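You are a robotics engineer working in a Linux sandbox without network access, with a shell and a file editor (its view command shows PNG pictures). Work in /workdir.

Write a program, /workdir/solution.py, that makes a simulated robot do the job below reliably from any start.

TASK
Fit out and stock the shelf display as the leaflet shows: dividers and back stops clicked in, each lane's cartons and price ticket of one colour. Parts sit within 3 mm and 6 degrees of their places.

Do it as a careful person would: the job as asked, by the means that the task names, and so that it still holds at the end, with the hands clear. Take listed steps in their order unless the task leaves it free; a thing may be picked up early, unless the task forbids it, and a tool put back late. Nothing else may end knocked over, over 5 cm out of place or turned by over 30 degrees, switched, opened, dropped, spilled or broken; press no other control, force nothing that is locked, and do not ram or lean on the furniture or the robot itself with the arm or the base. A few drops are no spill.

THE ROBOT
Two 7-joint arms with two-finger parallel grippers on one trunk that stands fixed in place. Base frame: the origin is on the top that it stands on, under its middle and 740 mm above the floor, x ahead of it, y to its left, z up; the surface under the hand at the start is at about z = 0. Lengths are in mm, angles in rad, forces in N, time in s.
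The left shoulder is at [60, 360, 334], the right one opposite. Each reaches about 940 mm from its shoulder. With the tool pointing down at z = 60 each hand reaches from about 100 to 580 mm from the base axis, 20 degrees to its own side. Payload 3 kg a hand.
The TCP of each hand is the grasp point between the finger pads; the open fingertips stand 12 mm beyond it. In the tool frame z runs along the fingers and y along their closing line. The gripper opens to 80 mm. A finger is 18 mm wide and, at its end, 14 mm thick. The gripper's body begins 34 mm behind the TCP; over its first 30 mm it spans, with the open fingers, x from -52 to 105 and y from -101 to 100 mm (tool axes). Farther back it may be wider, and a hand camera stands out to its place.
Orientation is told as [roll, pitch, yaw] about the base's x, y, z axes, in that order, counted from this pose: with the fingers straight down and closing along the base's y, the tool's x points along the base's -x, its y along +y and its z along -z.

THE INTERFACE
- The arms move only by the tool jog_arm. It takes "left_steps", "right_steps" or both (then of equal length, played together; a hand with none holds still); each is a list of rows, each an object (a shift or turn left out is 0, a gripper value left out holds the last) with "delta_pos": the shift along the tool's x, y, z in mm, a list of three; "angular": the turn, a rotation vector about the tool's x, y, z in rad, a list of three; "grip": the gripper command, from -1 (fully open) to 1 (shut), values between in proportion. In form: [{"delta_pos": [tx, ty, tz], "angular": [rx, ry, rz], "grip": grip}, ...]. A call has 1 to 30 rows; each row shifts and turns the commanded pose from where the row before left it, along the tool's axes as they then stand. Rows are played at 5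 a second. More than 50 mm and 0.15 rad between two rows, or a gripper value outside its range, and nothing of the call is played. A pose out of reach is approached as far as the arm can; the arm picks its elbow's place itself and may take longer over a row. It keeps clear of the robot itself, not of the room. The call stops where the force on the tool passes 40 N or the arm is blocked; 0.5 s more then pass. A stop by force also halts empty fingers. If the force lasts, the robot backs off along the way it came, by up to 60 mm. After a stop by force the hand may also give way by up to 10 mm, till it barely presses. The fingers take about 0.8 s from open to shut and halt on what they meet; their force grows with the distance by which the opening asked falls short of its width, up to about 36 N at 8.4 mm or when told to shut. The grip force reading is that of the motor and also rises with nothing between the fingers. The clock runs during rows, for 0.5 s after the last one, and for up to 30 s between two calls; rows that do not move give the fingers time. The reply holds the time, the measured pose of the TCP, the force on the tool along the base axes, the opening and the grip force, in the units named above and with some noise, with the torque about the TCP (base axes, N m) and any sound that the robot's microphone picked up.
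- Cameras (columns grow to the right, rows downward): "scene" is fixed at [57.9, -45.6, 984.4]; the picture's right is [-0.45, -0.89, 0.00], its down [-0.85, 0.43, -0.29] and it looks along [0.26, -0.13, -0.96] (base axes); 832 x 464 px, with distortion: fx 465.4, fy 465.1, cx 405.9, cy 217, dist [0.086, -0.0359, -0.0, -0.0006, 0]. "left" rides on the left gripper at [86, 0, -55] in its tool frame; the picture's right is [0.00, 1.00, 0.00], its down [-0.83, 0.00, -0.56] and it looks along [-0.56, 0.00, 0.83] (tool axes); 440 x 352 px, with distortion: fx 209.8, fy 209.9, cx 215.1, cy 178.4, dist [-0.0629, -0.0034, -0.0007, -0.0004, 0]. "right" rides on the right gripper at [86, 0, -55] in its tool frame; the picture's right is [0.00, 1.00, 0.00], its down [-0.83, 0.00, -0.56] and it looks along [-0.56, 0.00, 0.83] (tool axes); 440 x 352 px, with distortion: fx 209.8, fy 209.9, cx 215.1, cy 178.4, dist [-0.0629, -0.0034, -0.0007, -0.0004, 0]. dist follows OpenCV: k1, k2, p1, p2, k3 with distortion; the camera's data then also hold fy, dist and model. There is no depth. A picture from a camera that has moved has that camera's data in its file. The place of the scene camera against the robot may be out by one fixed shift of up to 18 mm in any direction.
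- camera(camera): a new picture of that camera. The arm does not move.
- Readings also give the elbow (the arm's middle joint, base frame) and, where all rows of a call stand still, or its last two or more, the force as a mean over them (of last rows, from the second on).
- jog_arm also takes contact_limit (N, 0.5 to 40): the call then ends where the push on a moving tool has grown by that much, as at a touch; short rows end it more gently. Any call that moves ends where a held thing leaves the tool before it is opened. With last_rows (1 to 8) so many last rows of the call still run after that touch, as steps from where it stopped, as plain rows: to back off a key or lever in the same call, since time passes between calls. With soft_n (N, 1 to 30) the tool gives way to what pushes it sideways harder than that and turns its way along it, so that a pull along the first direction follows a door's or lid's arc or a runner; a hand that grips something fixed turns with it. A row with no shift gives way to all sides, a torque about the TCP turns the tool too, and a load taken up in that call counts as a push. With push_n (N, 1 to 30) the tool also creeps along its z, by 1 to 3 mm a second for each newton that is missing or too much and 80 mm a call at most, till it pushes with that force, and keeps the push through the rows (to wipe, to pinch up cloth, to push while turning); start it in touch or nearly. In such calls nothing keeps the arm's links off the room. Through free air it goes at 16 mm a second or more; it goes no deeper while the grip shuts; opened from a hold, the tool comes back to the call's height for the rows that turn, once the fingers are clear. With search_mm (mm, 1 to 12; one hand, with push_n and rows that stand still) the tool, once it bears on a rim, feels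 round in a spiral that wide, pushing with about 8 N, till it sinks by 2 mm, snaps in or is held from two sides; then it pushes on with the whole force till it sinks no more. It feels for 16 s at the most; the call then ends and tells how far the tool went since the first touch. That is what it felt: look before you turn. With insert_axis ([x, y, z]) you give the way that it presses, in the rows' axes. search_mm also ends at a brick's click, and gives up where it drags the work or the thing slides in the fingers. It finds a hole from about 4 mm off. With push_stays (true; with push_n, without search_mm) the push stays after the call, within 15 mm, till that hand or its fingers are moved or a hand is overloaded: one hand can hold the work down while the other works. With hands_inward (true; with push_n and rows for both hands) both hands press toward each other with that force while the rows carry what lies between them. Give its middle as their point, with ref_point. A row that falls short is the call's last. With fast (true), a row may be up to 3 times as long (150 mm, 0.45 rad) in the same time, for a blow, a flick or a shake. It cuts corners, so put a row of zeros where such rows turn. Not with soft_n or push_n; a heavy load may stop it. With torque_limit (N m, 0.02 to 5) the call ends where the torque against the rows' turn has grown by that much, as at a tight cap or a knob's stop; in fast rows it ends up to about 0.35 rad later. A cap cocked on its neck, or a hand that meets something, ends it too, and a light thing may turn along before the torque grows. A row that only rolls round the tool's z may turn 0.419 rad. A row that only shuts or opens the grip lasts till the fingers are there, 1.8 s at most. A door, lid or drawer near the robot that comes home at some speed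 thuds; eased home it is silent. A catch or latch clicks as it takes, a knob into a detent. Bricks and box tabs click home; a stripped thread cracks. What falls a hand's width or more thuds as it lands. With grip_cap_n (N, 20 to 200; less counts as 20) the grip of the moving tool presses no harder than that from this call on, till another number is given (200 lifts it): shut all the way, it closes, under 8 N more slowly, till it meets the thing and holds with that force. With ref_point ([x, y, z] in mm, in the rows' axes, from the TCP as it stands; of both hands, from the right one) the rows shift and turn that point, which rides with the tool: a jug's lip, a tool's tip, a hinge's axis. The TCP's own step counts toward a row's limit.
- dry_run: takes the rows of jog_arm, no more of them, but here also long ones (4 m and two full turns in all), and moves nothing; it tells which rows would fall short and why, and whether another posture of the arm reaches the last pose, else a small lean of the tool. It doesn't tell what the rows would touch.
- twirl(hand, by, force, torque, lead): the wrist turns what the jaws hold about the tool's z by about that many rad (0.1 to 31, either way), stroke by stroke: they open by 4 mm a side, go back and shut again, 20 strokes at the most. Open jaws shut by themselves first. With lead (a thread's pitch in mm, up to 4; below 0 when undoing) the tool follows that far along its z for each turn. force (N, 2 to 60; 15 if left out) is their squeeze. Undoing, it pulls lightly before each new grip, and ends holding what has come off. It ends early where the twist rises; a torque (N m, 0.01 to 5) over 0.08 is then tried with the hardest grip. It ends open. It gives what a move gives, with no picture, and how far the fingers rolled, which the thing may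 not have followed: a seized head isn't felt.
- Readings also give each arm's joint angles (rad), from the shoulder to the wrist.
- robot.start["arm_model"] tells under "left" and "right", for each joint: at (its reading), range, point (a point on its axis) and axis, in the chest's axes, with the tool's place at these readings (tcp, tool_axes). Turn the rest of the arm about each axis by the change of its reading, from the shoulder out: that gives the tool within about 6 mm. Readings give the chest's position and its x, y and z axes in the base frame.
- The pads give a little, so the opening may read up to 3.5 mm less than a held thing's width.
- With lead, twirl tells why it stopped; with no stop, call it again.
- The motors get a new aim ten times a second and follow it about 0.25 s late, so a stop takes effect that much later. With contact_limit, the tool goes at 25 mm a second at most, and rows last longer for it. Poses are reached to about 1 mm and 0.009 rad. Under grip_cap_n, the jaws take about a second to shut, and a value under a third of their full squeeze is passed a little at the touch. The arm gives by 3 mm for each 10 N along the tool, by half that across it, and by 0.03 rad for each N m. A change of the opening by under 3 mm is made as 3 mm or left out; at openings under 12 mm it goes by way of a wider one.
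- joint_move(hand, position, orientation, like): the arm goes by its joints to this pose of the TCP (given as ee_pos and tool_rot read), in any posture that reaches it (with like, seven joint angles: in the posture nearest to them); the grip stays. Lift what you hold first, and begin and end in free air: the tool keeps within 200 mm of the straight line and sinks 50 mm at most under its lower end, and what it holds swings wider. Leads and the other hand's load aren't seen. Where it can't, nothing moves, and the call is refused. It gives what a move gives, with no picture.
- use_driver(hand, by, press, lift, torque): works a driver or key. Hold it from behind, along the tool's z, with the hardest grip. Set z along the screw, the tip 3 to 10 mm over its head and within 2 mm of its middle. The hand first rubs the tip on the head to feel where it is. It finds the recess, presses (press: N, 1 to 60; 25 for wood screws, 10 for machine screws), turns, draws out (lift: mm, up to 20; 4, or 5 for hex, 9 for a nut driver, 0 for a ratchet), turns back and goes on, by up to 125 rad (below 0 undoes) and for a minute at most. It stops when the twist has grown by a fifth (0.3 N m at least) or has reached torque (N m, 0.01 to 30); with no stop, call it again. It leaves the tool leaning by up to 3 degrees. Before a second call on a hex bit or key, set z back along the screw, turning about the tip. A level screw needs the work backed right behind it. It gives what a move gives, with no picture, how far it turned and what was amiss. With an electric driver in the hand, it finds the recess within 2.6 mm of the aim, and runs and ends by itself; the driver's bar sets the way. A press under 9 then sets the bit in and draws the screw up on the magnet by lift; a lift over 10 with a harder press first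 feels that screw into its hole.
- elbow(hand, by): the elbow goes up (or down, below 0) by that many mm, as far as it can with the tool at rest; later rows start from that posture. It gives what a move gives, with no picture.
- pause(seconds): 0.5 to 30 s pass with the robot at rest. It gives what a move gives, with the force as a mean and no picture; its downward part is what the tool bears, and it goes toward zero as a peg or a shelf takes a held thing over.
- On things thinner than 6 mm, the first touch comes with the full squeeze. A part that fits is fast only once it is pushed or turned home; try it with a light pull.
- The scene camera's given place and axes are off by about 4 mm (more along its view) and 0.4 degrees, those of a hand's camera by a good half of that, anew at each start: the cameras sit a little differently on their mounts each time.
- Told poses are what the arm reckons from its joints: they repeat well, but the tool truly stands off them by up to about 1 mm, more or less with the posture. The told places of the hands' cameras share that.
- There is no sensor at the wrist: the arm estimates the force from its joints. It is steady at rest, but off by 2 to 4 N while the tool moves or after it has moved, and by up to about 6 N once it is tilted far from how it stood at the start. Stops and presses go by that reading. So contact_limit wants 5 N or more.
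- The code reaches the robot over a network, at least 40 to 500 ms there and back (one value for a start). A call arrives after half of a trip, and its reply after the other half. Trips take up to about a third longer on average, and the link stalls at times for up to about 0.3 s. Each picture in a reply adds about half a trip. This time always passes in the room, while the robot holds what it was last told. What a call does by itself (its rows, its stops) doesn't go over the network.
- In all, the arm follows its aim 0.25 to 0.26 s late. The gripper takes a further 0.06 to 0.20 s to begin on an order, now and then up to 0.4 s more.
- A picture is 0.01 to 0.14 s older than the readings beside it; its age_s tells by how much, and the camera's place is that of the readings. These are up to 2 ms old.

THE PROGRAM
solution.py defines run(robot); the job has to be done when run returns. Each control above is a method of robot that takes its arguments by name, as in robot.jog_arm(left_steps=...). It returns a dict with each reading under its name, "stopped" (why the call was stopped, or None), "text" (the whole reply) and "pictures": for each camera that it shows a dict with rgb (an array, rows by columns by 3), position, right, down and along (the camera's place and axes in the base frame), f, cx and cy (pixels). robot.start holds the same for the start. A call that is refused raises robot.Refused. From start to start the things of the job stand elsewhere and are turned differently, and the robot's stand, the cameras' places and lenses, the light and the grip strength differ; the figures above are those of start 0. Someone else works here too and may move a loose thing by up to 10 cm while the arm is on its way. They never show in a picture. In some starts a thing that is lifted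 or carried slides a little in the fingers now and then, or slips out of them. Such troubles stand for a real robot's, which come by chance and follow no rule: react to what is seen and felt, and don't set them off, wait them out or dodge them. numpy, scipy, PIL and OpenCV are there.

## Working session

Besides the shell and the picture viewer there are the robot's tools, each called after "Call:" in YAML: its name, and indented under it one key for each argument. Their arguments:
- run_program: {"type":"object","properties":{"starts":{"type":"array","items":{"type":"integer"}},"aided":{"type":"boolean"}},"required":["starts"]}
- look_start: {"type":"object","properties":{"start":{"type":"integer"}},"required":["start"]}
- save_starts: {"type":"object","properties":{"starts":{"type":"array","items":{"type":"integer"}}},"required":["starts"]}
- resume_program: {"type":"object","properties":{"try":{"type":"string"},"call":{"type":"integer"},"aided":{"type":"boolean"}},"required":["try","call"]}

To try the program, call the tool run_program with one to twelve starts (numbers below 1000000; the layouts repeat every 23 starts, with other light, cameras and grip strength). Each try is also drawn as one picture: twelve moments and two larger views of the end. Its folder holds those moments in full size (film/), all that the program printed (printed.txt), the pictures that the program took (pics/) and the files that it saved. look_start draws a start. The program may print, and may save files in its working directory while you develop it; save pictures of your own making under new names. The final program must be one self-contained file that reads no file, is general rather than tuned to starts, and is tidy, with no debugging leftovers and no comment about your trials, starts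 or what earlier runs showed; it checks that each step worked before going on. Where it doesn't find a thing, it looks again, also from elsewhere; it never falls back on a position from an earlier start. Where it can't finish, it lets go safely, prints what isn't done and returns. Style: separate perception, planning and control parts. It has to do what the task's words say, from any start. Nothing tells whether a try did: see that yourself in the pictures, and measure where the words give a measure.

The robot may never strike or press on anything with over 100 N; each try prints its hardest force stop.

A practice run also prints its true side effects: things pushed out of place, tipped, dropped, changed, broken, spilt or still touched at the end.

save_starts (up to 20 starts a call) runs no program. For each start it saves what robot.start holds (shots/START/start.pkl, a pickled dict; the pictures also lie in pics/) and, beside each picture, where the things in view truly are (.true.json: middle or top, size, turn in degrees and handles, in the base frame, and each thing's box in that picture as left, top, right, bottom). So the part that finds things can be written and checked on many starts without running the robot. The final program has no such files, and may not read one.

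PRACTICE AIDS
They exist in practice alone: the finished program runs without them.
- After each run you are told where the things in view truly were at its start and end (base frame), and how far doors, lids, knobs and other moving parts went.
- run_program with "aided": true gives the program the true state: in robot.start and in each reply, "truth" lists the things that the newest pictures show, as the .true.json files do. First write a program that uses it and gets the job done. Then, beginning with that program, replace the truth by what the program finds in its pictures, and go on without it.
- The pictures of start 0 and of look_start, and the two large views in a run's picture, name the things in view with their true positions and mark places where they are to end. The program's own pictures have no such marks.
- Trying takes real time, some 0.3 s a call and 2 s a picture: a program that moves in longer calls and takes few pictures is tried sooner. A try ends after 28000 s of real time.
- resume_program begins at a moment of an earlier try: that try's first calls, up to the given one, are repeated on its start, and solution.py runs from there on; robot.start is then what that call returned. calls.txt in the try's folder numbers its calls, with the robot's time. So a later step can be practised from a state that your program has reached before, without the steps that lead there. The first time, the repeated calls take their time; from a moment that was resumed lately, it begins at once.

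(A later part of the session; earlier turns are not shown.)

Call:
run_program:
  starts: [135,131,129,118,122,126,134,117,120,114]

```text
start 135: the program ran to its end; ended at 2063 s after 1070 calls; force stops 1, the hardest at 45 N; side effects: none; picture: runs/056_start135/film.png
truly, at the start (base frame, mm): display base middle [284.0, -405.0, 14.0], turned 179.0 degrees; front fence middle [204.0, -589.0, 27.0], turned -117.0 degrees; price ticket middle [128.0, -635.0, 23.0], turned -117.0 degrees; descaler carton middle [308.0, -880.0, 40.0], turned 73.0 degrees; descaler carton middle [573.0, -684.0, 40.0], turned -116.0 degrees; front fence middle [170.0, -656.0, 27.0], turned -117.0 degrees; price ticket middle [94.0, -702.0, 23.0], turned -117.0 degrees; drain cleaner carton middle [439.0, -490.0, 40.0], turned -86.0 degrees; drain cleaner carton middle [490.0, -822.0, 40.0], turned 114.0 degrees; front fence middle [137.0, -723.0, 27.0], turned -117.0 degrees; price ticket middle [161.0, -568.0, 23.0], turned -117.0 degrees; cistern block carton middle [446.0, -669.0, 40.0], turned -58.0 degrees; cistern block carton middle [399.0, -594.0, 40.0], turned 91.0 degrees; display header middle [355.0, -173.0, 71.0], turned -105.0 degrees; lane divider middle [223.0, -66.0, 33.0], turned -105.0 degrees; lane divider middle [211.0, -110.0, 33.0], turned -105.0 degrees
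truly, at the end (base frame, mm): display base middle [333.0, -435.0, 14.0], turned 170.0 degrees; front fence middle [344.0, -372.0, 26.0], turned -10.0 degrees; price ticket middle [413.0, -360.0, 22.0], turned -10.0 degrees; descaler carton middle [398.0, -444.0, 47.0], turned 171.0 degrees; descaler carton middle [405.0, -408.0, 47.0], turned -10.0 degrees; front fence middle [279.0, -361.0, 26.0], turned -9.0 degrees; price ticket middle [347.0, -349.0, 22.0], turned -10.0 degrees; drain cleaner carton middle [340.0, -397.0, 47.0], turned 170.0 degrees; drain cleaner carton middle [334.0, -433.0, 47.0], turned 170.0 degrees; front fence middle [409.0, -383.0, 26.0], turned 170.0 degrees; price ticket middle [282.0, -337.0, 22.0], turned 171.0 degrees; cistern block carton middle [275.0, -386.0, 47.0], turned -10.0 degrees; cistern block carton middle [269.0, -422.0, 47.0], turned 171.0 degrees; display header middle [319.0, -520.0, 70.0], turned -10.0 degrees; lane divider middle [366.0, -441.0, 32.0], turned 170.0 degrees; lane divider middle [431.0, -452.0, 32.0], turned 170.0 degrees
the base did not slide all the way
the right arm was stopped (right hand): the held thing left the tool; the commanded pose is now the measured one
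the green ticket slipped out of the fingers
the fingers missed the green ticket
the green ticket needs another way down
the header slipped out of the fingers

start 131: the program ran to its end; ended at 1728 s after 913 calls; force stops 0; side effects: none; picture: runs/056_start131/film.png
truly, at the start (base frame, mm): display base middle [209.0, -35.0, 14.0], turned 163.0 degrees; front fence middle [248.0, -238.0, 27.0], turned -97.0 degrees; price ticket middle [192.0, -306.0, 23.0], turned -97.0 degrees; descaler carton middle [251.0, -488.0, 40.0], turned -155.0 degrees; descaler carton middle [554.0, -292.0, 40.0], turned -106.0 degrees; front fence middle [239.0, -312.0, 27.0], turned -97.0 degrees; price ticket middle [183.0, -381.0, 23.0], turned -97.0 degrees; drain cleaner carton middle [408.0, 0.0, 40.0], turned 122.0 degrees; drain cleaner carton middle [406.0, -398.0, 40.0], turned 11.0 degrees; front fence middle [230.0, -386.0, 27.0], turned -97.0 degrees; price ticket middle [201.0, -232.0, 23.0], turned -97.0 degrees; cistern block carton middle [421.0, -281.0, 40.0], turned 29.0 degrees; cistern block carton middle [404.0, -159.0, 40.0], turned -27.0 degrees; display header middle [399.0, 257.0, 71.0], turned -80.0 degrees; lane divider middle [234.0, 298.0, 33.0], turned -80.0 degrees; lane divider middle [242.0, 253.0, 33.0], turned -80.0 degrees
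truly, at the end (base frame, mm): display base middle [249.0, -53.0, 14.0], turned -177.0 degrees; front fence middle [312.0, 14.0, 26.0], turned -177.0 degrees; price ticket middle [311.0, 39.0, 22.0], turned 3.0 degrees; descaler carton middle [312.0, -11.0, 47.0], turned 3.0 degrees; descaler carton middle [314.0, -47.0, 47.0], turned 3.0 degrees; front fence middle [180.0, 8.0, 26.0], turned -177.0 degrees; price ticket middle [245.0, 35.0, 22.0], turned 3.0 degrees; drain cleaner carton middle [250.0, -51.0, 47.0], turned -177.0 degrees; drain cleaner carton middle [247.0, -14.0, 47.0], turned -177.0 degrees; front fence middle [246.0, 12.0, 26.0], turned 3.0 degrees; price ticket middle [179.0, 32.0, 22.0], turned 2.0 degrees; cistern block carton middle [183.0, -54.0, 47.0], turned -177.0 degrees; cistern block carton middle [181.0, -17.0, 47.0], turned 2.0 degrees; display header middle [253.0, -138.0, 70.0], turned -177.0 degrees; lane divider middle [150.0, -57.0, 32.0], turned -177.0 degrees; lane divider middle [348.0, -48.0, 32.0], turned -177.0 degrees
the right arm is too cramped to work on the divider there

start 129: the program ran to its end; ended at 1774 s after 896 calls; force stops 0; side effects: none; picture: runs/056_start129/film.png
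truly, at the start (base frame, mm): display base middle [248.0, -21.0, 14.0], turned 10.0 degrees; front fence middle [269.0, -220.0, 27.0], turned -91.0 degrees; price ticket middle [219.0, -294.0, 23.0], turned -91.0 degrees; descaler carton middle [388.0, -491.0, 40.0], turned 118.0 degrees; descaler carton middle [507.0, -308.0, 40.0], turned -78.0 degrees; front fence middle [267.0, -295.0, 27.0], turned -91.0 degrees; price ticket middle [217.0, -369.0, 23.0], turned -91.0 degrees; drain cleaner carton middle [417.0, 59.0, 40.0], turned -76.0 degrees; drain cleaner carton middle [522.0, -395.0, 40.0], turned -56.0 degrees; front fence middle [265.0, -370.0, 27.0], turned -91.0 degrees; price ticket middle [221.0, -219.0, 23.0], turned -91.0 degrees; cistern block carton middle [411.0, -278.0, 40.0], turned -118.0 degrees; cistern block carton middle [490.0, -219.0, 40.0], turned -84.0 degrees; display header middle [407.0, 286.0, 71.0], turned -74.0 degrees; lane divider middle [239.0, 311.0, 33.0], turned -74.0 degrees; lane divider middle [252.0, 266.0, 33.0], turned -74.0 degrees
truly, at the end (base frame, mm): display base middle [276.0, -51.0, 14.0], turned 10.0 degrees; price ticket middle [227.0, -149.0, 22.0], turned -169.0 degrees; descaler carton middle [220.0, -102.0, 47.0], turned -170.0 degrees; descaler carton middle [212.0, -66.0, 47.0], turned -170.0 degrees; price ticket middle [292.0, -138.0, 22.0], turned -170.0 degrees; drain cleaner carton middle [283.0, -89.0, 47.0], turned -170.0 degrees; drain cleaner carton middle [276.0, -53.0, 47.0], turned -170.0 degrees; price ticket middle [357.0, -125.0, 22.0], turned 10.0 degrees; cistern block carton middle [342.0, -41.0, 47.0], turned -169.0 degrees; cistern block carton middle [348.0, -77.0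, 47.0], turned -170.0 degrees; display header middle [261.0, 34.0, 70.0], turned 10.0 degrees; lane divider middle [244.0, -57.0, 32.0], turned 10.0 degrees; lane divider middle [179.0, -68.0, 32.0], turned 10.0 degrees; lane divider middle [309.0, -45.0, 32.0], turned 10.0 degrees; lane divider middle [374.0, -33.0, 32.0], turned 10.0 degrees; back stop middle [205.0, -29.0, 36.0], turned 10.0 degrees
the green ticket needs another way down
the green ticket did not go home
the orange ticket needs another grasp
the orange ticket is not seen to stand as it was put

start 118: the program ran to its end; ended at 1818 s after 911 calls; force stops 0; side effects: none; picture: runs/056_start118/film.png
truly, at the start (base frame, mm): display base middle [328.0, -41.0, 14.0], turned -19.0 degrees; front fence middle [222.0, -231.0, 27.0], turned -87.0 degrees; price ticket middle [178.0, -308.0, 23.0], turned -87.0 degrees; descaler carton middle [547.0, -380.0, 40.0], turned -105.0 degrees; descaler carton middle [525.0, -303.0, 40.0], turned -62.0 degrees; front fence middle [226.0, -306.0, 27.0], turned -87.0 degrees; price ticket middle [182.0, -383.0, 23.0], turned -87.0 degrees; drain cleaner carton middle [128.0, -53.0, 40.0], turned 53.0 degrees; drain cleaner carton middle [261.0, -516.0, 40.0], turned -4.0 degrees; front fence middle [230.0, -381.0, 27.0], turned -87.0 degrees; price ticket middle [174.0, -233.0, 23.0], turned -87.0 degrees; cistern block carton middle [410.0, -320.0, 40.0], turned -120.0 degrees; cistern block carton middle [402.0, -239.0, 40.0], turned -75.0 degrees; display header middle [428.0, 253.0, 71.0], turned -85.0 degrees; lane divider middle [267.0, 307.0, 33.0], turned -85.0 degrees; lane divider middle [271.0, 262.0, 33.0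], turned -85.0 degrees
truly, at the end (base frame, mm): display base middle [310.0, -54.0, 14.0], turned -20.0 degrees; front fence middle [226.0, -92.0, 26.0], turned -20.0 degrees; price ticket middle [218.0, -114.0, 22.0], turned 159.0 degrees; descaler carton middle [248.0, -35.0, 47.0], turned 160.0 degrees; descaler carton middle [235.0, -69.0, 47.0], turned 160.0 degrees; front fence middle [351.0, -137.0, 26.0], turned 160.0 degrees; price ticket middle [280.0, -137.0, 22.0], turned 160.0 degrees; drain cleaner carton middle [309.0, -56.0, 47.0], turned -20.0 degrees; drain cleaner carton middle [297.0, -92.0, 47.0], turned -20.0 degrees; front fence middle [288.0, -115.0, 26.0], turned 160.0 degrees; price ticket middle [343.0, -160.0, 22.0], turned 161.0 degrees; cistern block carton middle [371.0, -79.0, 47.0], turned 160.0 degrees; cistern block carton middle [359.0, -113.0, 47.0], turned 160.0 degrees; display header middle [339.0, 25.0, 70.0], turned -20.0 degrees; lane divider middle [279.0, -43.0, 32.0], turned -20.0 degrees; lane divider middle [341.0, -65.0, 32.0], turned -20.0 degrees
something has moved
something has moved

start 122: the program ran to its end; ended at 2328 s after 1017 calls; force stops 0; side effects: none; picture: runs/056_start122/film.png
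truly, at the start (base frame, mm): display base middle [305.0, -140.0, 14.0], turned -90.0 degrees; front fence middle [250.0, -332.0, 27.0], turned -89.0 degrees; price ticket middle [204.0, -408.0, 23.0], turned -89.0 degrees; descaler carton middle [446.0, -533.0, 40.0], turned 143.0 degrees; descaler carton middle [506.0, -326.0, 40.0], turned 177.0 degrees; front fence middle [252.0, -407.0, 27.0], turned -89.0 degrees; price ticket middle [206.0, -483.0, 23.0], turned -89.0 degrees; drain cleaner carton middle [139.0, -162.0, 40.0], turned -104.0 degrees; drain cleaner carton middle [459.0, -457.0, 40.0], turned 71.0 degrees; front fence middle [254.0, -482.0, 27.0], turned -89.0 degrees; price ticket middle [202.0, -333.0, 23.0], turned -89.0 degrees; cistern block carton middle [393.0, -348.0, 40.0], turned 99.0 degrees; cistern block carton middle [477.0, -262.0, 40.0], turned 110.0 degrees; display header middle [381.0, 165.0, 71.0], turned -82.0 degrees; lane divider middle [218.0, 213.0, 33.0], turned -82.0 degrees; lane divider middle [224.0, 168.0, 33.0], turned -82.0 degrees
truly, at the end (base frame, mm): display base middle [305.0, -140.0, 14.0], turned -90.0 degrees; front fence middle [241.0, -74.0, 26.0], turned 90.0 degrees; price ticket middle [217.0, -74.0, 22.0], turned 90.0 degrees; descaler carton middle [302.0, -74.0, 47.0], turned -90.0 degrees; descaler carton middle [265.0, -74.0, 47.0], turned -90.0 degrees; front fence middle [241.0, -207.0, 26.0], turned 89.0 degrees; price ticket middle [217.0, -140.0, 22.0], turned 90.0 degrees; drain cleaner carton middle [302.0, -140.0, 47.0], turned 90.0 degrees; drain cleaner carton middle [264.0, -141.0, 47.0], turned 90.0 degrees; front fence middle [241.0, -140.0, 26.0], turned 90.0 degrees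; price ticket middle [217.0, -206.0, 22.0], turned 90.0 degrees; cistern block carton middle [263.0, -207.0, 47.0], turned 90.0 degrees; cistern block carton middle [302.0, -206.0, 47.0], turned -90.0 degrees; display header middle [391.0, -141.0, 70.0], turned -90.0 degrees; lane divider middle [305.0, -41.0, 32.0], turned -90.0 degrees; lane divider middle [305.0, -173.0, 32.0], turned -90.0 degrees
something has moved
something has moved
the green ticket needs another way down
something has moved
the green ticket needs another way down
the orange ticket slipped out of the fingers
something has moved

start 126: the program ran to its end; ended at 2209 s after 912 calls; force stops 0; side effects: none; picture: runs/056_start126/film.png
truly, at the start (base frame, mm): display base middle [305.0, -140.0, 14.0], turned -90.0 degrees; front fence middle [277.0, -322.0, 27.0], turned -91.0 degrees; price ticket middle [228.0, -396.0, 23.0], turned -91.0 degrees; descaler carton middle [612.0, -508.0, 40.0], turned 17.0 degrees; descaler carton middle [467.0, -395.0, 40.0], turned -76.0 degrees; front fence middle [276.0, -397.0, 27.0], turned -91.0 degrees; price ticket middle [227.0, -471.0, 23.0], turned -91.0 degrees; drain cleaner carton middle [464.0, -75.0, 40.0], turned 23.0 degrees; drain cleaner carton middle [411.0, -586.0, 40.0], turned -124.0 degrees; front fence middle [275.0, -472.0, 27.0], turned -91.0 degrees; price ticket middle [229.0, -321.0, 23.0], turned -91.0 degrees; cistern block carton middle [405.0, -402.0, 40.0], turned -90.0 degrees; cistern block carton middle [474.0, -253.0, 40.0], turned -115.0 degrees; display header middle [323.0, 175.0, 71.0], turned -71.0 degrees; lane divider middle [154.0, 191.0, 33.0], turned -71.0 degrees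; lane divider middle [168.0, 147.0, 33.0], turned -71.0 degrees
truly, at the end (base frame, mm): display base middle [305.0, -140.0, 14.0], turned -90.0 degrees; front fence middle [241.0, -74.0, 26.0], turned -90.0 degrees; price ticket middle [217.0, -73.0, 22.0], turned 90.0 degrees; descaler carton middle [304.0, -74.0, 47.0], turned -90.0 degrees; descaler carton middle [265.0, -74.0, 47.0], turned 90.0 degrees; front fence middle [241.0, -140.0, 26.0], turned 90.0 degrees; price ticket middle [217.0, -139.0, 22.0], turned 90.0 degrees; drain cleaner carton middle [304.0, -140.0, 47.0], turned -90.0 degrees; drain cleaner carton middle [266.0, -140.0, 47.0], turned 90.0 degrees; front fence middle [241.0, -206.0, 26.0], turned -90.0 degrees; price ticket middle [217.0, -206.0, 22.0], turned 90.0 degrees; cistern block carton middle [265.0, -206.0, 47.0], turned -90.0 degrees; cistern block carton middle [303.0, -206.0, 47.0], turned 90.0 degrees; display header middle [393.0, -140.0, 70.0], turned -90.0 degrees; lane divider middle [305.0, -239.0, 32.0], turned -90.0 degrees; lane divider middle [305.0, -107.0, 32.0], turned -90.0 degrees
the back stop needs another grasp
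the orange carton slipped out of the fingers
the right arm was stopped (right hand): the held thing left the tool; the commanded pose is now the measured one
the orange ticket slipped out of the fingers

start 134: the program ran to its end; ended at 2264 s after 1019 calls; force stops 0; side effects: none; picture: runs/056_start134/film.png
truly, at the start (base frame, mm): display base middle [305.0, -140.0, 14.0], turned -90.0 degrees; front fence middle [263.0, -327.0, 27.0], turned -90.0 degrees; price ticket middle [215.0, -402.0, 23.0], turned -90.0 degrees; descaler carton middle [476.0, -331.0, 40.0], turned -62.0 degrees; front fence middle [263.0, -402.0, 27.0], turned -90.0 degrees; price ticket middle [215.0, -477.0, 23.0], turned -90.0 degrees; drain cleaner carton middle [129.0, -194.0, 40.0], turned -40.0 degrees; drain cleaner carton middle [459.0, -489.0, 40.0], turned -72.0 degrees; front fence middle [263.0, -477.0, 27.0], turned -90.0 degrees; price ticket middle [215.0, -327.0, 23.0], turned -90.0 degrees; cistern block carton middle [414.0, -342.0, 40.0], turned -90.0 degrees; cistern block carton middle [455.0, -114.0, 40.0], turned -22.0 degrees; display header middle [324.0, 100.0, 71.0], turned -109.0 degrees; lane divider middle [185.0, 172.0, 33.0], turned -109.0 degrees; lane divider middle [170.0, 128.0, 33.0], turned -109.0 degrees; lane divider middle [155.0, 85.0, 33.0], turned -109.0 degrees
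truly, at the end (base frame, mm): display base middle [305.0, -140.0, 14.0], turned -90.0 degrees; front fence middle [241.0, -75.0, 26.0], turned -90.0 degrees; price ticket middle [216.0, -74.0, 22.0], turned 90.0 degrees; descaler carton middle [266.0, -74.0, 47.0], turned 91.0 degrees; descaler carton middle [302.0, -75.0, 47.0], turned 90.0 degrees; front fence middle [241.0, -206.0, 26.0], turned 91.0 degrees; price ticket middle [216.0, -140.0, 22.0], turned 90.0 degrees; drain cleaner carton middle [265.0, -140.0, 47.0], turned 90.0 degrees; drain cleaner carton middle [303.0, -141.0, 47.0], turned 90.0 degrees; front fence middle [240.0, -141.0, 26.0], turned 90.0 degrees; price ticket middle [217.0, -207.0, 22.0], turned -90.0 degrees; cistern block carton middle [302.0, -207.0, 47.0], turned 91.0 degrees; cistern block carton middle [266.0, -206.0, 47.0], turned 90.0 degrees; display header middle [390.0, -140.0, 70.0], turned -90.0 degrees; lane divider middle [305.0, -173.0, 32.0], turned -89.0 degrees; lane divider middle [304.0, -41.0, 32.0], turned -90.0 degrees
the blue carton needs another way down
the blue ticket is not seen to stand as it was put

start 117: the program ran to its end; ended at 2887 s after 1202 calls; force stops 0; side effects: none; picture: runs/056_start117/film.png
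truly, at the start (base frame, mm): display base middle [305.0, -140.0, 14.0], turned -90.0 degrees; front fence middle [258.0, -311.0, 27.0], turned -92.0 degrees; price ticket middle [207.0, -384.0, 23.0], turned -92.0 degrees; descaler carton middle [191.0, -566.0, 40.0], turned 161.0 degrees; descaler carton middle [551.0, -387.0, 40.0], turned -96.0 degrees; front fence middle [255.0, -386.0, 27.0], turned -92.0 degrees; price ticket middle [204.0, -459.0, 23.0], turned -92.0 degrees; drain cleaner carton middle [103.0, -233.0, 40.0], turned 90.0 degrees; drain cleaner carton middle [538.0, -499.0, 40.0], turned -13.0 degrees; front fence middle [252.0, -461.0, 27.0], turned -92.0 degrees; price ticket middle [210.0, -310.0, 23.0], turned -92.0 degrees; cistern block carton middle [404.0, -384.0, 40.0], turned -172.0 degrees; cistern block carton middle [441.0, -315.0, 40.0], turned 176.0 degrees; display header middle [386.0, 161.0, 71.0], turned -87.0 degrees; lane divider middle [228.0, 222.0, 33.0], turned -87.0 degrees; lane divider middle [230.0, 176.0, 33.0], turned -87.0 degrees
truly, at the end (base frame, mm): display base middle [304.0, -141.0, 14.0], turned -90.0 degrees; front fence middle [259.0, -265.0, 30.0], turned 88.0 degrees; price ticket middle [217.0, -75.0, 22.0], turned 90.0 degrees; descaler carton middle [266.0, -75.0, 47.0], turned 90.0 degrees; descaler carton middle [303.0, -75.0, 47.0], turned 90.0 degrees; front fence middle [240.0, -75.0, 26.0], turned 90.0 degrees; price ticket middle [217.0, -140.0, 22.0], turned 90.0 degrees; drain cleaner carton middle [266.0, -140.0, 47.0], turned -90.0 degrees; drain cleaner carton middle [302.0, -141.0, 47.0], turned 90.0 degrees; front fence middle [241.0, -206.0, 26.0], turned -90.0 degrees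; price ticket middle [217.0, -207.0, 22.0], turned 91.0 degrees; cistern block carton middle [303.0, -207.0, 47.0], turned 90.0 degrees; cistern block carton middle [265.0, -207.0, 47.0], turned -90.0 degrees; display header middle [390.0, -141.0, 70.0], turned -90.0 degrees; lane divider middle [304.0, -42.0, 32.0], turned -90.0 degrees; lane divider middle [304.0, -174.0, 32.0], turned -90.0 degrees
the back stop slipped out of the fingers
the fence slipped out of the fingers
Not done: the fence at [  0. -64.] on the base.

start 120: the program ran to its end; ended at 2163 s after 961 calls; force stops 0; side effects: none; picture: runs/056_start120/film.png
truly, at the start (base frame, mm): display base middle [219.0, -160.0, 14.0], turned 87.0 degrees; front fence middle [232.0, -359.0, 27.0], turned -91.0 degrees; descaler carton middle [402.0, -562.0, 40.0], turned -78.0 degrees; descaler carton middle [411.0, -482.0, 40.0], turned -90.0 degrees; front fence middle [231.0, -433.0, 27.0], turned -91.0 degrees; drain cleaner carton middle [458.0, -34.0, 40.0], turned -113.0 degrees; drain cleaner carton middle [593.0, -528.0, 40.0], turned 19.0 degrees; front fence middle [230.0, -508.0, 27.0], turned -91.0 degrees; price ticket middle [184.0, -358.0, 23.0], turned -91.0 degrees; cistern block carton middle [430.0, -302.0, 40.0], turned -116.0 degrees; cistern block carton middle [376.0, -8.0, 40.0], turned 27.0 degrees; display header middle [361.0, 165.0, 71.0], turned -86.0 degrees; lane divider middle [201.0, 222.0, 33.0], turned -86.0 degrees; lane divider middle [204.0, 176.0, 33.0], turned -86.0 degrees; lane divider middle [208.0, 131.0, 33.0], turned -86.0 degrees; lane divider middle [211.0, 85.0, 33.0], turned -86.0 degrees
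truly, at the end (base frame, mm): display base middle [241.0, -141.0, 14.0], turned 87.0 degrees; price ticket middle [326.0, -211.0, 22.0], turned -93.0 degrees; descaler carton middle [277.0, -210.0, 47.0], turned -92.0 degrees; descaler carton middle [241.0, -207.0, 47.0], turned -92.0 degrees; price ticket middle [328.0, -145.0, 22.0], turned -93.0 degrees; drain cleaner carton middle [243.0, -141.0, 47.0], turned -93.0 degrees; drain cleaner carton middle [279.0, -144.0, 47.0], turned 89.0 degrees; price ticket middle [332.0, -80.0, 22.0], turned -93.0 degrees; cistern block carton middle [246.0, -76.0, 47.0], turned -93.0 degrees; cistern block carton middle [282.0, -75.0, 47.0], turned 87.0 degrees; display header middle [155.0, -138.0, 70.0], turned 87.0 degrees; lane divider middle [245.0, -42.0, 32.0], turned 87.0 degrees; lane divider middle [242.0, -108.0, 32.0], turned 88.0 degrees; lane divider middle [239.0, -174.0, 32.0], turned 88.0 degrees; lane divider middle [236.0, -240.0, 32.0], turned 88.0 degrees; back stop middle [204.0, -206.0, 36.0], turned 87.0 degrees
the fingers missed the orange carton
the fingers missed the orange carton
the fingers missed the orange carton
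the orange carton is not seen to stand as it was put

start 114: the program ran to its end; ended at 1742 s after 894 calls; force stops 0; side effects: none; picture: runs/056_start114/film.png
truly, at the start (base frame, mm): display base middle [305.0, -40.0, 14.0], turned -90.0 degrees; front fence middle [217.0, -211.0, 27.0], turned -90.0 degrees; price ticket middle [169.0, -286.0, 23.0], turned -90.0 degrees; descaler carton middle [560.0, -306.0, 40.0], turned -90.0 degrees; descaler carton middle [369.0, -204.0, 40.0], turned -78.0 degrees; front fence middle [217.0, -286.0, 27.0], turned -90.0 degrees; price ticket middle [168.0, -361.0, 23.0], turned -90.0 degrees; drain cleaner carton middle [161.0, 7.0, 40.0], turned 122.0 degrees; drain cleaner carton middle [470.0, -411.0, 40.0], turned 166.0 degrees; front fence middle [216.0, -361.0, 27.0], turned -90.0 degrees; price ticket middle [169.0, -211.0, 23.0], turned -90.0 degrees; cistern block carton middle [400.0, -342.0, 40.0], turned -110.0 degrees; cistern block carton middle [492.0, -236.0, 40.0], turned -93.0 degrees; display header middle [384.0, 254.0, 71.0], turned -85.0 degrees; lane divider middle [223.0, 309.0, 33.0], turned -85.0 degrees; lane divider middle [227.0, 263.0, 33.0], turned -85.0 degrees
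truly, at the end (base frame, mm): display base middle [304.0, -40.0, 14.0], turned -90.0 degrees; front fence middle [240.0, 26.0, 26.0], turned 90.0 degrees; price ticket middle [216.0, 26.0, 22.0], turned 90.0 degrees; descaler carton middle [303.0, 26.0, 47.0], turned 90.0 degrees; descaler carton middle [265.0, 27.0, 47.0], turned 90.0 degrees; front fence middle [239.0, -106.0, 26.0], turned 90.0 degrees; price ticket middle [216.0, -39.0, 22.0], turned 89.0 degrees; drain cleaner carton middle [264.0, -40.0, 47.0], turned -90.0 degrees; drain cleaner carton middle [301.0, -40.0, 47.0], turned -90.0 degrees; front fence middle [240.0, -40.0, 26.0], turned 90.0 degrees; price ticket middle [216.0, -106.0, 22.0], turned 90.0 degrees; cistern block carton middle [301.0, -105.0, 47.0], turned 90.0 degrees; cistern block carton middle [264.0, -105.0, 47.0], turned 90.0 degrees; display header middle [392.0, -41.0, 70.0], turned -90.0 degrees; lane divider middle [304.0, 59.0, 32.0], turned -90.0 degrees; lane divider middle [304.0, -7.0, 32.0], turned -90.0 degrees
the back stop is not seen where it was
the header is not seen to stand as it was put
```

```bash
cd /workdir; cat dev/meas.py; ls runs/056_start129/film | tail -5; for s in 135 131 129 118 122 126 134 117 120 114; do echo $s; python3 dev/seq.py runs/056_start$s 0 2000 | tail -5 | sed 's/.*|//'; done
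```

```text
# stdin: start | base x y yaw | kind x y z yaw , ...
import sys, numpy as np
L=(-66,0,66); S=dict(f=([(x,-64) for x in L],26),t=([(x,-88) for x in L],22),c=([(x,y) for x in L for y in(-2.5,-39.5)],47),h=([(0,86)],69.5),d=([(x,0) for x in(-99,-33,33,99)],32),s=([(x,34) for x in L],36))
for line in sys.stdin:
    n,b,r=line.split('|'); bx,by,a=map(float,b.split()); c,s=np.cos(np.radians(a)),np.sin(np.radians(a)); w=[]
    for p in r.split(','):
        k,*v=p.split(); x,y,z,t=map(float,v); u=np.array([c*(x-bx)+s*(y-by),-s*(x-bx)+c*(y-by)])
        e=min((u-q for q in S[k][0]),key=np.linalg.norm); w.append((round(float(np.hypot(np.linalg.norm(e),z-S[k][1])),1),k,e.round(1).tolist(),(t-a+90)%180-90))
    print(n,len(w),'worst',sorted(w)[-2:],'yaw',max(abs(x[3]) for x in w))
07_824s.png
08_1014s.png
09_1250s.png
10_1468s.png
11_1774s.png
135
 1045 2012s 1114_right tcp[318, -520, 153] lean0
 1053 2023s 1122_right tcp[361, -269, 187] lean14
 1056 2026s 1125_right tcp[330, -433, 236] lean14
 1058 2030s 1127_right tcp[367, -408, 231] lean0
 1061 2037s 1130_right tcp[325, -479, 231] lean1
131
 890 1671s 957_left tcp[252, -139, 154] lean0
 897 1685s 964_left tcp[240, 111, 186] lean15
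 900 1691s 967_left tcp[219, -25, 228] lean0
 902 1694s 969_left tcp[274, -21, 229] lean0
 905 1699s 972_left tcp[250, -94, 228] lean0
129
 876 1717s 939_left tcp[262, 33, 154] lean0
 883 1732s 946_left tcp[309, -213, 186] lean14
 887 1736s 950_left tcp[311, -73, 229] lean0
 891 1745s 954_left tcp[258, -86, 229] lean0
 893 1749s 956_left tcp[268, -13, 229] lean0
118
 880 1746s 950_left tcp[340, 26, 153] lean0
 888 1762s 958_right tcp[258, -210, 184] lean14
 896 1778s 966_left tcp[331, -93, 235] lean0
 899 1786s 969_left tcp[274, -78, 235] lean0
 901 1791s 971_left tcp[321, -12, 235] lean0
122
 998 2267s 1065_left tcp[392, -142, 153] lean0
 1003 2278s 1070_left tcp[188, -140, 204] lean0
 1009 2290s 1076_right tcp[274, -170, 235] lean0
 1011 2294s 1078_right tcp[273, -112, 235] lean0
 1014 2302s 1081_right tcp[346, -140, 235] lean0
126
 885 2137s 955_right tcp[391, -139, 155] lean0
 893 2155s 963_left tcp[187, -140, 201] lean0
 900 2169s 971_right tcp[272, -170, 236] lean0
 902 2173s 973_right tcp[272, -109, 236] lean0
 905 2181s 976_right tcp[349, -139, 236] lean0
134
 1000 2206s 1068_left tcp[390, -141, 153] lean0
 1005 2217s 1073_left tcp[186, -141, 203] lean0
 1011 2227s 1079_right tcp[275, -168, 231] lean0
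 1013 2231s 1081_right tcp[274, -114, 231] lean0
 1016 2239s 1084_right tcp[344, -139, 231] lean0
117
 1185 2831s 1257_left tcp[470, 261, 331] lean14
 1189 2839s 1261_right tcp[322, -250, 332] lean14
 1191 2841s 1263_right tcp[322, -503, 332] lean14
 1194 2849s 1266_right tcp[468, -501, 332] lean14
 1196 2851s 1268_right tcp[469, -247, 332] lean14
120
 937 2104s 1006_left tcp[156, -136, 151] lean0
 945 2124s 1015_right tcp[414, -146, 193] lean14
 948 2128s 1018_right tcp[274, -109, 238] lean0
 951 2132s 1021_right tcp[276, -172, 238] lean0
 953 2137s 1023_right tcp[195, -142, 238] lean0
114
 877 1670s 943_left tcp[426, -15, 234] lean0
 881 1707s 948_left tcp[158, -38, 200] lean5
 883 1708s 950_left tcp[272, -69, 234] lean0
 885 1712s 952_left tcp[271, -8, 234] lean0
 887 1716s 954_left tcp[349, -39, 234] lean0
```

View /workdir/runs/056_start117/film.png

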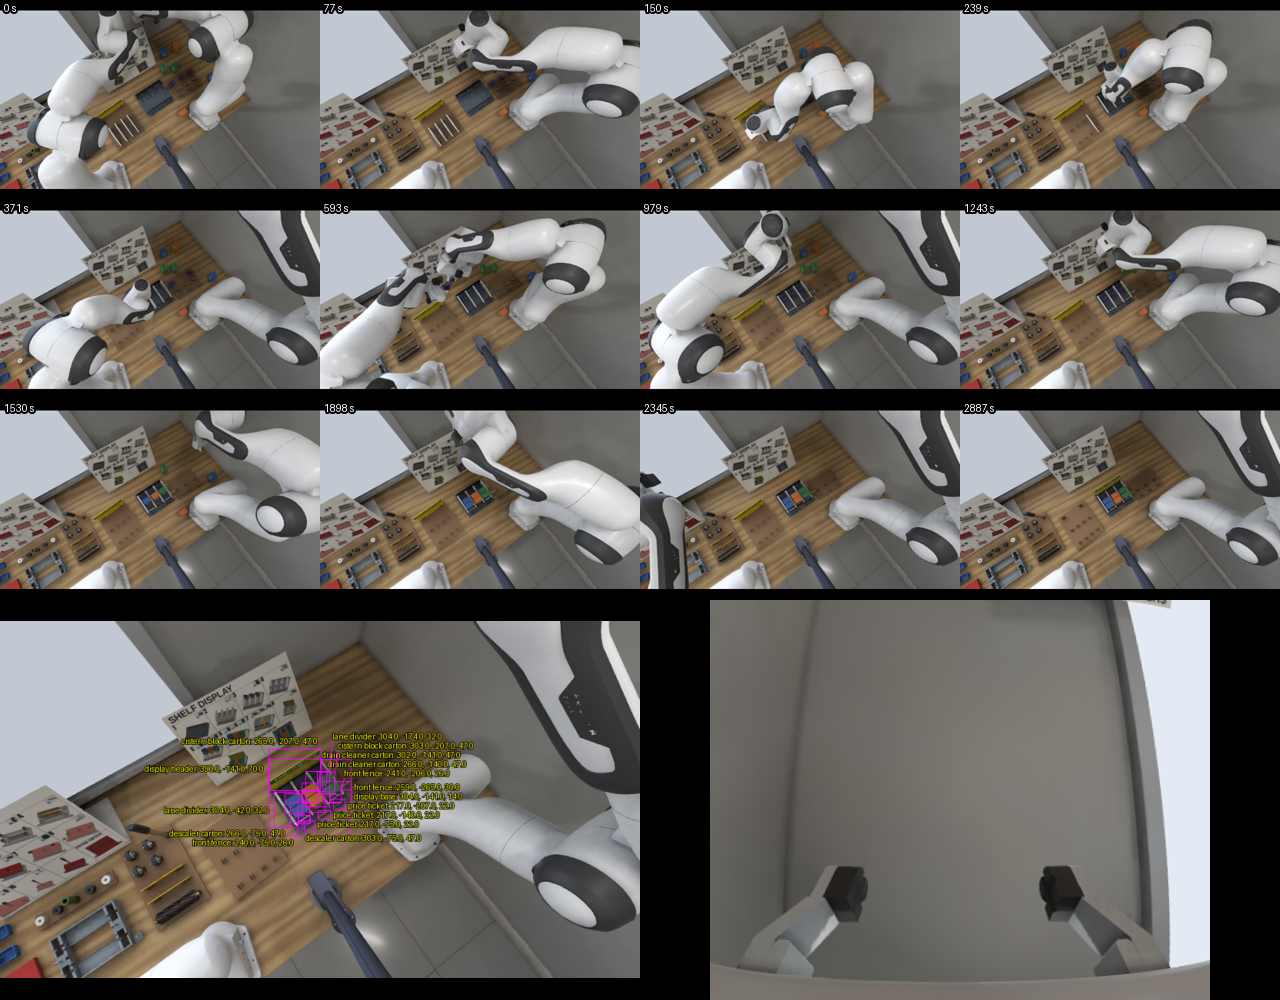

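```bash
cd /workdir; python3 dev/meas.py <<'EOF'
135|333 -435 170|f 344 -372 26 -10,t 413 -360 22 -10,c 398 -444 47 171,c 405 -408 47 -10,f 279 -361 26 -9,t 347 -349 22 -10,c 340 -397 47 170,c 334 -433 47 170,f 409 -383 26 170,t 282 -337 22 171,c 275 -386 47 -10,c 269 -422 47 171,h 319 -520 70 -10,d 366 -441 32 170,d 431 -452 32 170
131|249 -53 -177|f 312 14 26 -177,t 311 39 22 3,c 312 -11 47 3,c 314 -47 47 3,f 180 8 26 -177,t 245 35 22 3,c 250 -51 47 -177,c 247 -14 47 -177,f 246 12 26 3,t 179 32 22 2,c 183 -54 47 -177,c 181 -17 47 2,h 253 -138 70 -177,d 150 -57 32 -177,d 348 -48 32 -177
129|276 -51 10|t 227 -149 22 -169,c 220 -102 47 -170,c 212 -66 47 -170,t 292 -138 22 -170,c 283 -89 47 -170,c 276 -53 47 -170,t 357 -125 22 10,c 342 -41 47 -169,c 348 -77 47 -170,h 261 34 70 10,d 244 -57 32 10,d 179 -68 32 10,d 309 -45 32 10,d 374 -33 32 10,s 205 -29 36 10
118|310 -54 -20|f 226 -92 26 -20,t 218 -114 22 159,c 248 -35 47 160,c 235 -69 47 160,f 351 -137 26 160,t 280 -137 22 160,c 309 -56 47 -20,c 297 -92 47 -20,f 288 -115 26 160,t 343 -160 22 161,c 371 -79 47 160,c 359 -113 47 160,h 339 25 70 -20,d 279 -43 32 -20,d 341 -65 32 -20
122|305 -140 -90|f 241 -74 26 90,t 217 -74 22 90,c 302 -74 47 -90,c 265 -74 47 -90,f 241 -207 26 89,t 217 -140 22 90,c 302 -140 47 90,c 264 -141 47 90,f 241 -140 26 90,t 217 -206 22 90,c 263 -207 47 90,c 302 -206 47 -90,h 391 -141 70 -90,d 305 -41 32 -90,d 305 -173 32 -90
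126|305 -140 -90|f 241 -74 26 -90,t 217 -73 22 90,c 304 -74 47 -90,c 265 -74 47 90,f 241 -140 26 90,t 217 -139 22 90,c 304 -140 47 -90,c 266 -140 47 90,f 241 -206 26 -90,t 217 -206 22 90,c 265 -206 47 -90,c 303 -206 47 90,h 393 -140 70 -90,d 305 -239 32 -90,d 305 -107 32 -90
134|305 -140 -90|f 241 -75 26 -90,t 216 -74 22 90,c 266 -74 47 91,c 302 -75 47 90,f 241 -206 26 91,t 216 -140 22 90,c 265 -140 47 90,c 303 -141 47 90,f 240 -141 26 90,t 217 -207 22 -90,c 302 -207 47 91,c 266 -206 47 90,h 390 -140 70 -90,d 305 -173 32 -89,d 304 -41 32 -90
120|241 -141 87|t 326 -211 22 -93,c 277 -210 47 -92,c 241 -207 47 -92,t 328 -145 22 -93,c 243 -141 47 -93,c 279 -144 47 89,t 332 -80 22 -93,c 246 -76 47 -93,c 282 -75 47 87,h 155 -138 70 87,d 245 -42 32 87,d 242 -108 32 88,d 239 -174 32 88,d 236 -240 32 88,s 204 -206 36 87
114|304 -40 -90|f 240 26 26 90,t 216 26 22 90,c 303 26 47 90,c 265 27 47 90,f 239 -106 26 90,t 216 -39 22 89,c 264 -40 47 -90,c 301 -40 47 -90,f 240 -40 26 90,t 216 -106 22 90,c 301 -105 47 90,c 264 -105 47 90,h 392 -41 70 -90,d 304 59 32 -90,d 304 -7 32 -90
EOF
python3 - <<'EOF'
import cv2,numpy as np
P={135:('1122_right','1130_right'),131:('964_left','972_left'),129:('946_left','956_left'),118:('958_right','971_left'),122:('1070_left','1081_right'),126:('963_left','976_right'),134:('1073_left','1084_right'),120:('1015_right','1023_right'),114:('948_left','954_left')}
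for k,name in enumerate(('front','back')):
    T=[]
    for s,p in P.items():
        im=cv2.imread(f'runs/056_start{s}/pics/{p[k]}.png')[45:255,85:355]
        im=(255*(im/255.)**0.6).astype(np.uint8); im=cv2.resize(im,None,fx=1.8,fy=1.8,interpolation=cv2.INTER_CUBIC)
        cv2.putText(im,str(s),(5,22),0,0.8,(255,255,255),2); T.append(im)
    cv2.imwrite(f'/tmp/m_{name}.png',np.vstack([np.hstack(T[i:i+3]) for i in (0,3,6)]))
EOF
```

```text
135 15 worst [(1.4, 'c', [-0.4, 1.3], 0.0), (1.4, 't', [1.1, 0.9], 0.0)] yaw 1.0
131 15 worst [(1.2, 'c', [0.9, 0.9], 0.0), (1.2, 'd', [0.1, -1.2], 0.0)] yaw 1.0
129 15 worst [(1.4, 't', [0.9, 1.1], 0.0), (2.2, 'c', [2.0, -1.0], 0.0)] yaw 1.0
118 15 worst [(1.5, 'c', [1.2, -0.9], 0.0), (1.9, 'h', [0.2, -1.8], 0.0)] yaw 1.0
122 15 worst [(1.8, 'c', [1.0, -1.5], 0.0), (2.7, 'c', [1.0, -2.5], 0.0)] yaw 1.0
126 15 worst [(1.5, 'c', [-0.0, 1.5], 0.0), (2.1, 'h', [0.0, 2.0], 0.0)] yaw 0.0
134 15 worst [(1.1, 'h', [0.0, -1.0], 0.0), (1.4, 'f', [1.0, -1.0], 0.0)] yaw 1.0
120 15 worst [(1.7, 'c', [-1.0, 1.4], 2.0), (2.9, 'c', [2.1, 2.0], 0.0)] yaw 2.0
114 15 worst [(1.5, 'c', [0.0, 1.5], 0.0), (2.3, 'h', [1.0, 2.0], 0.0)] yaw 1.0
```

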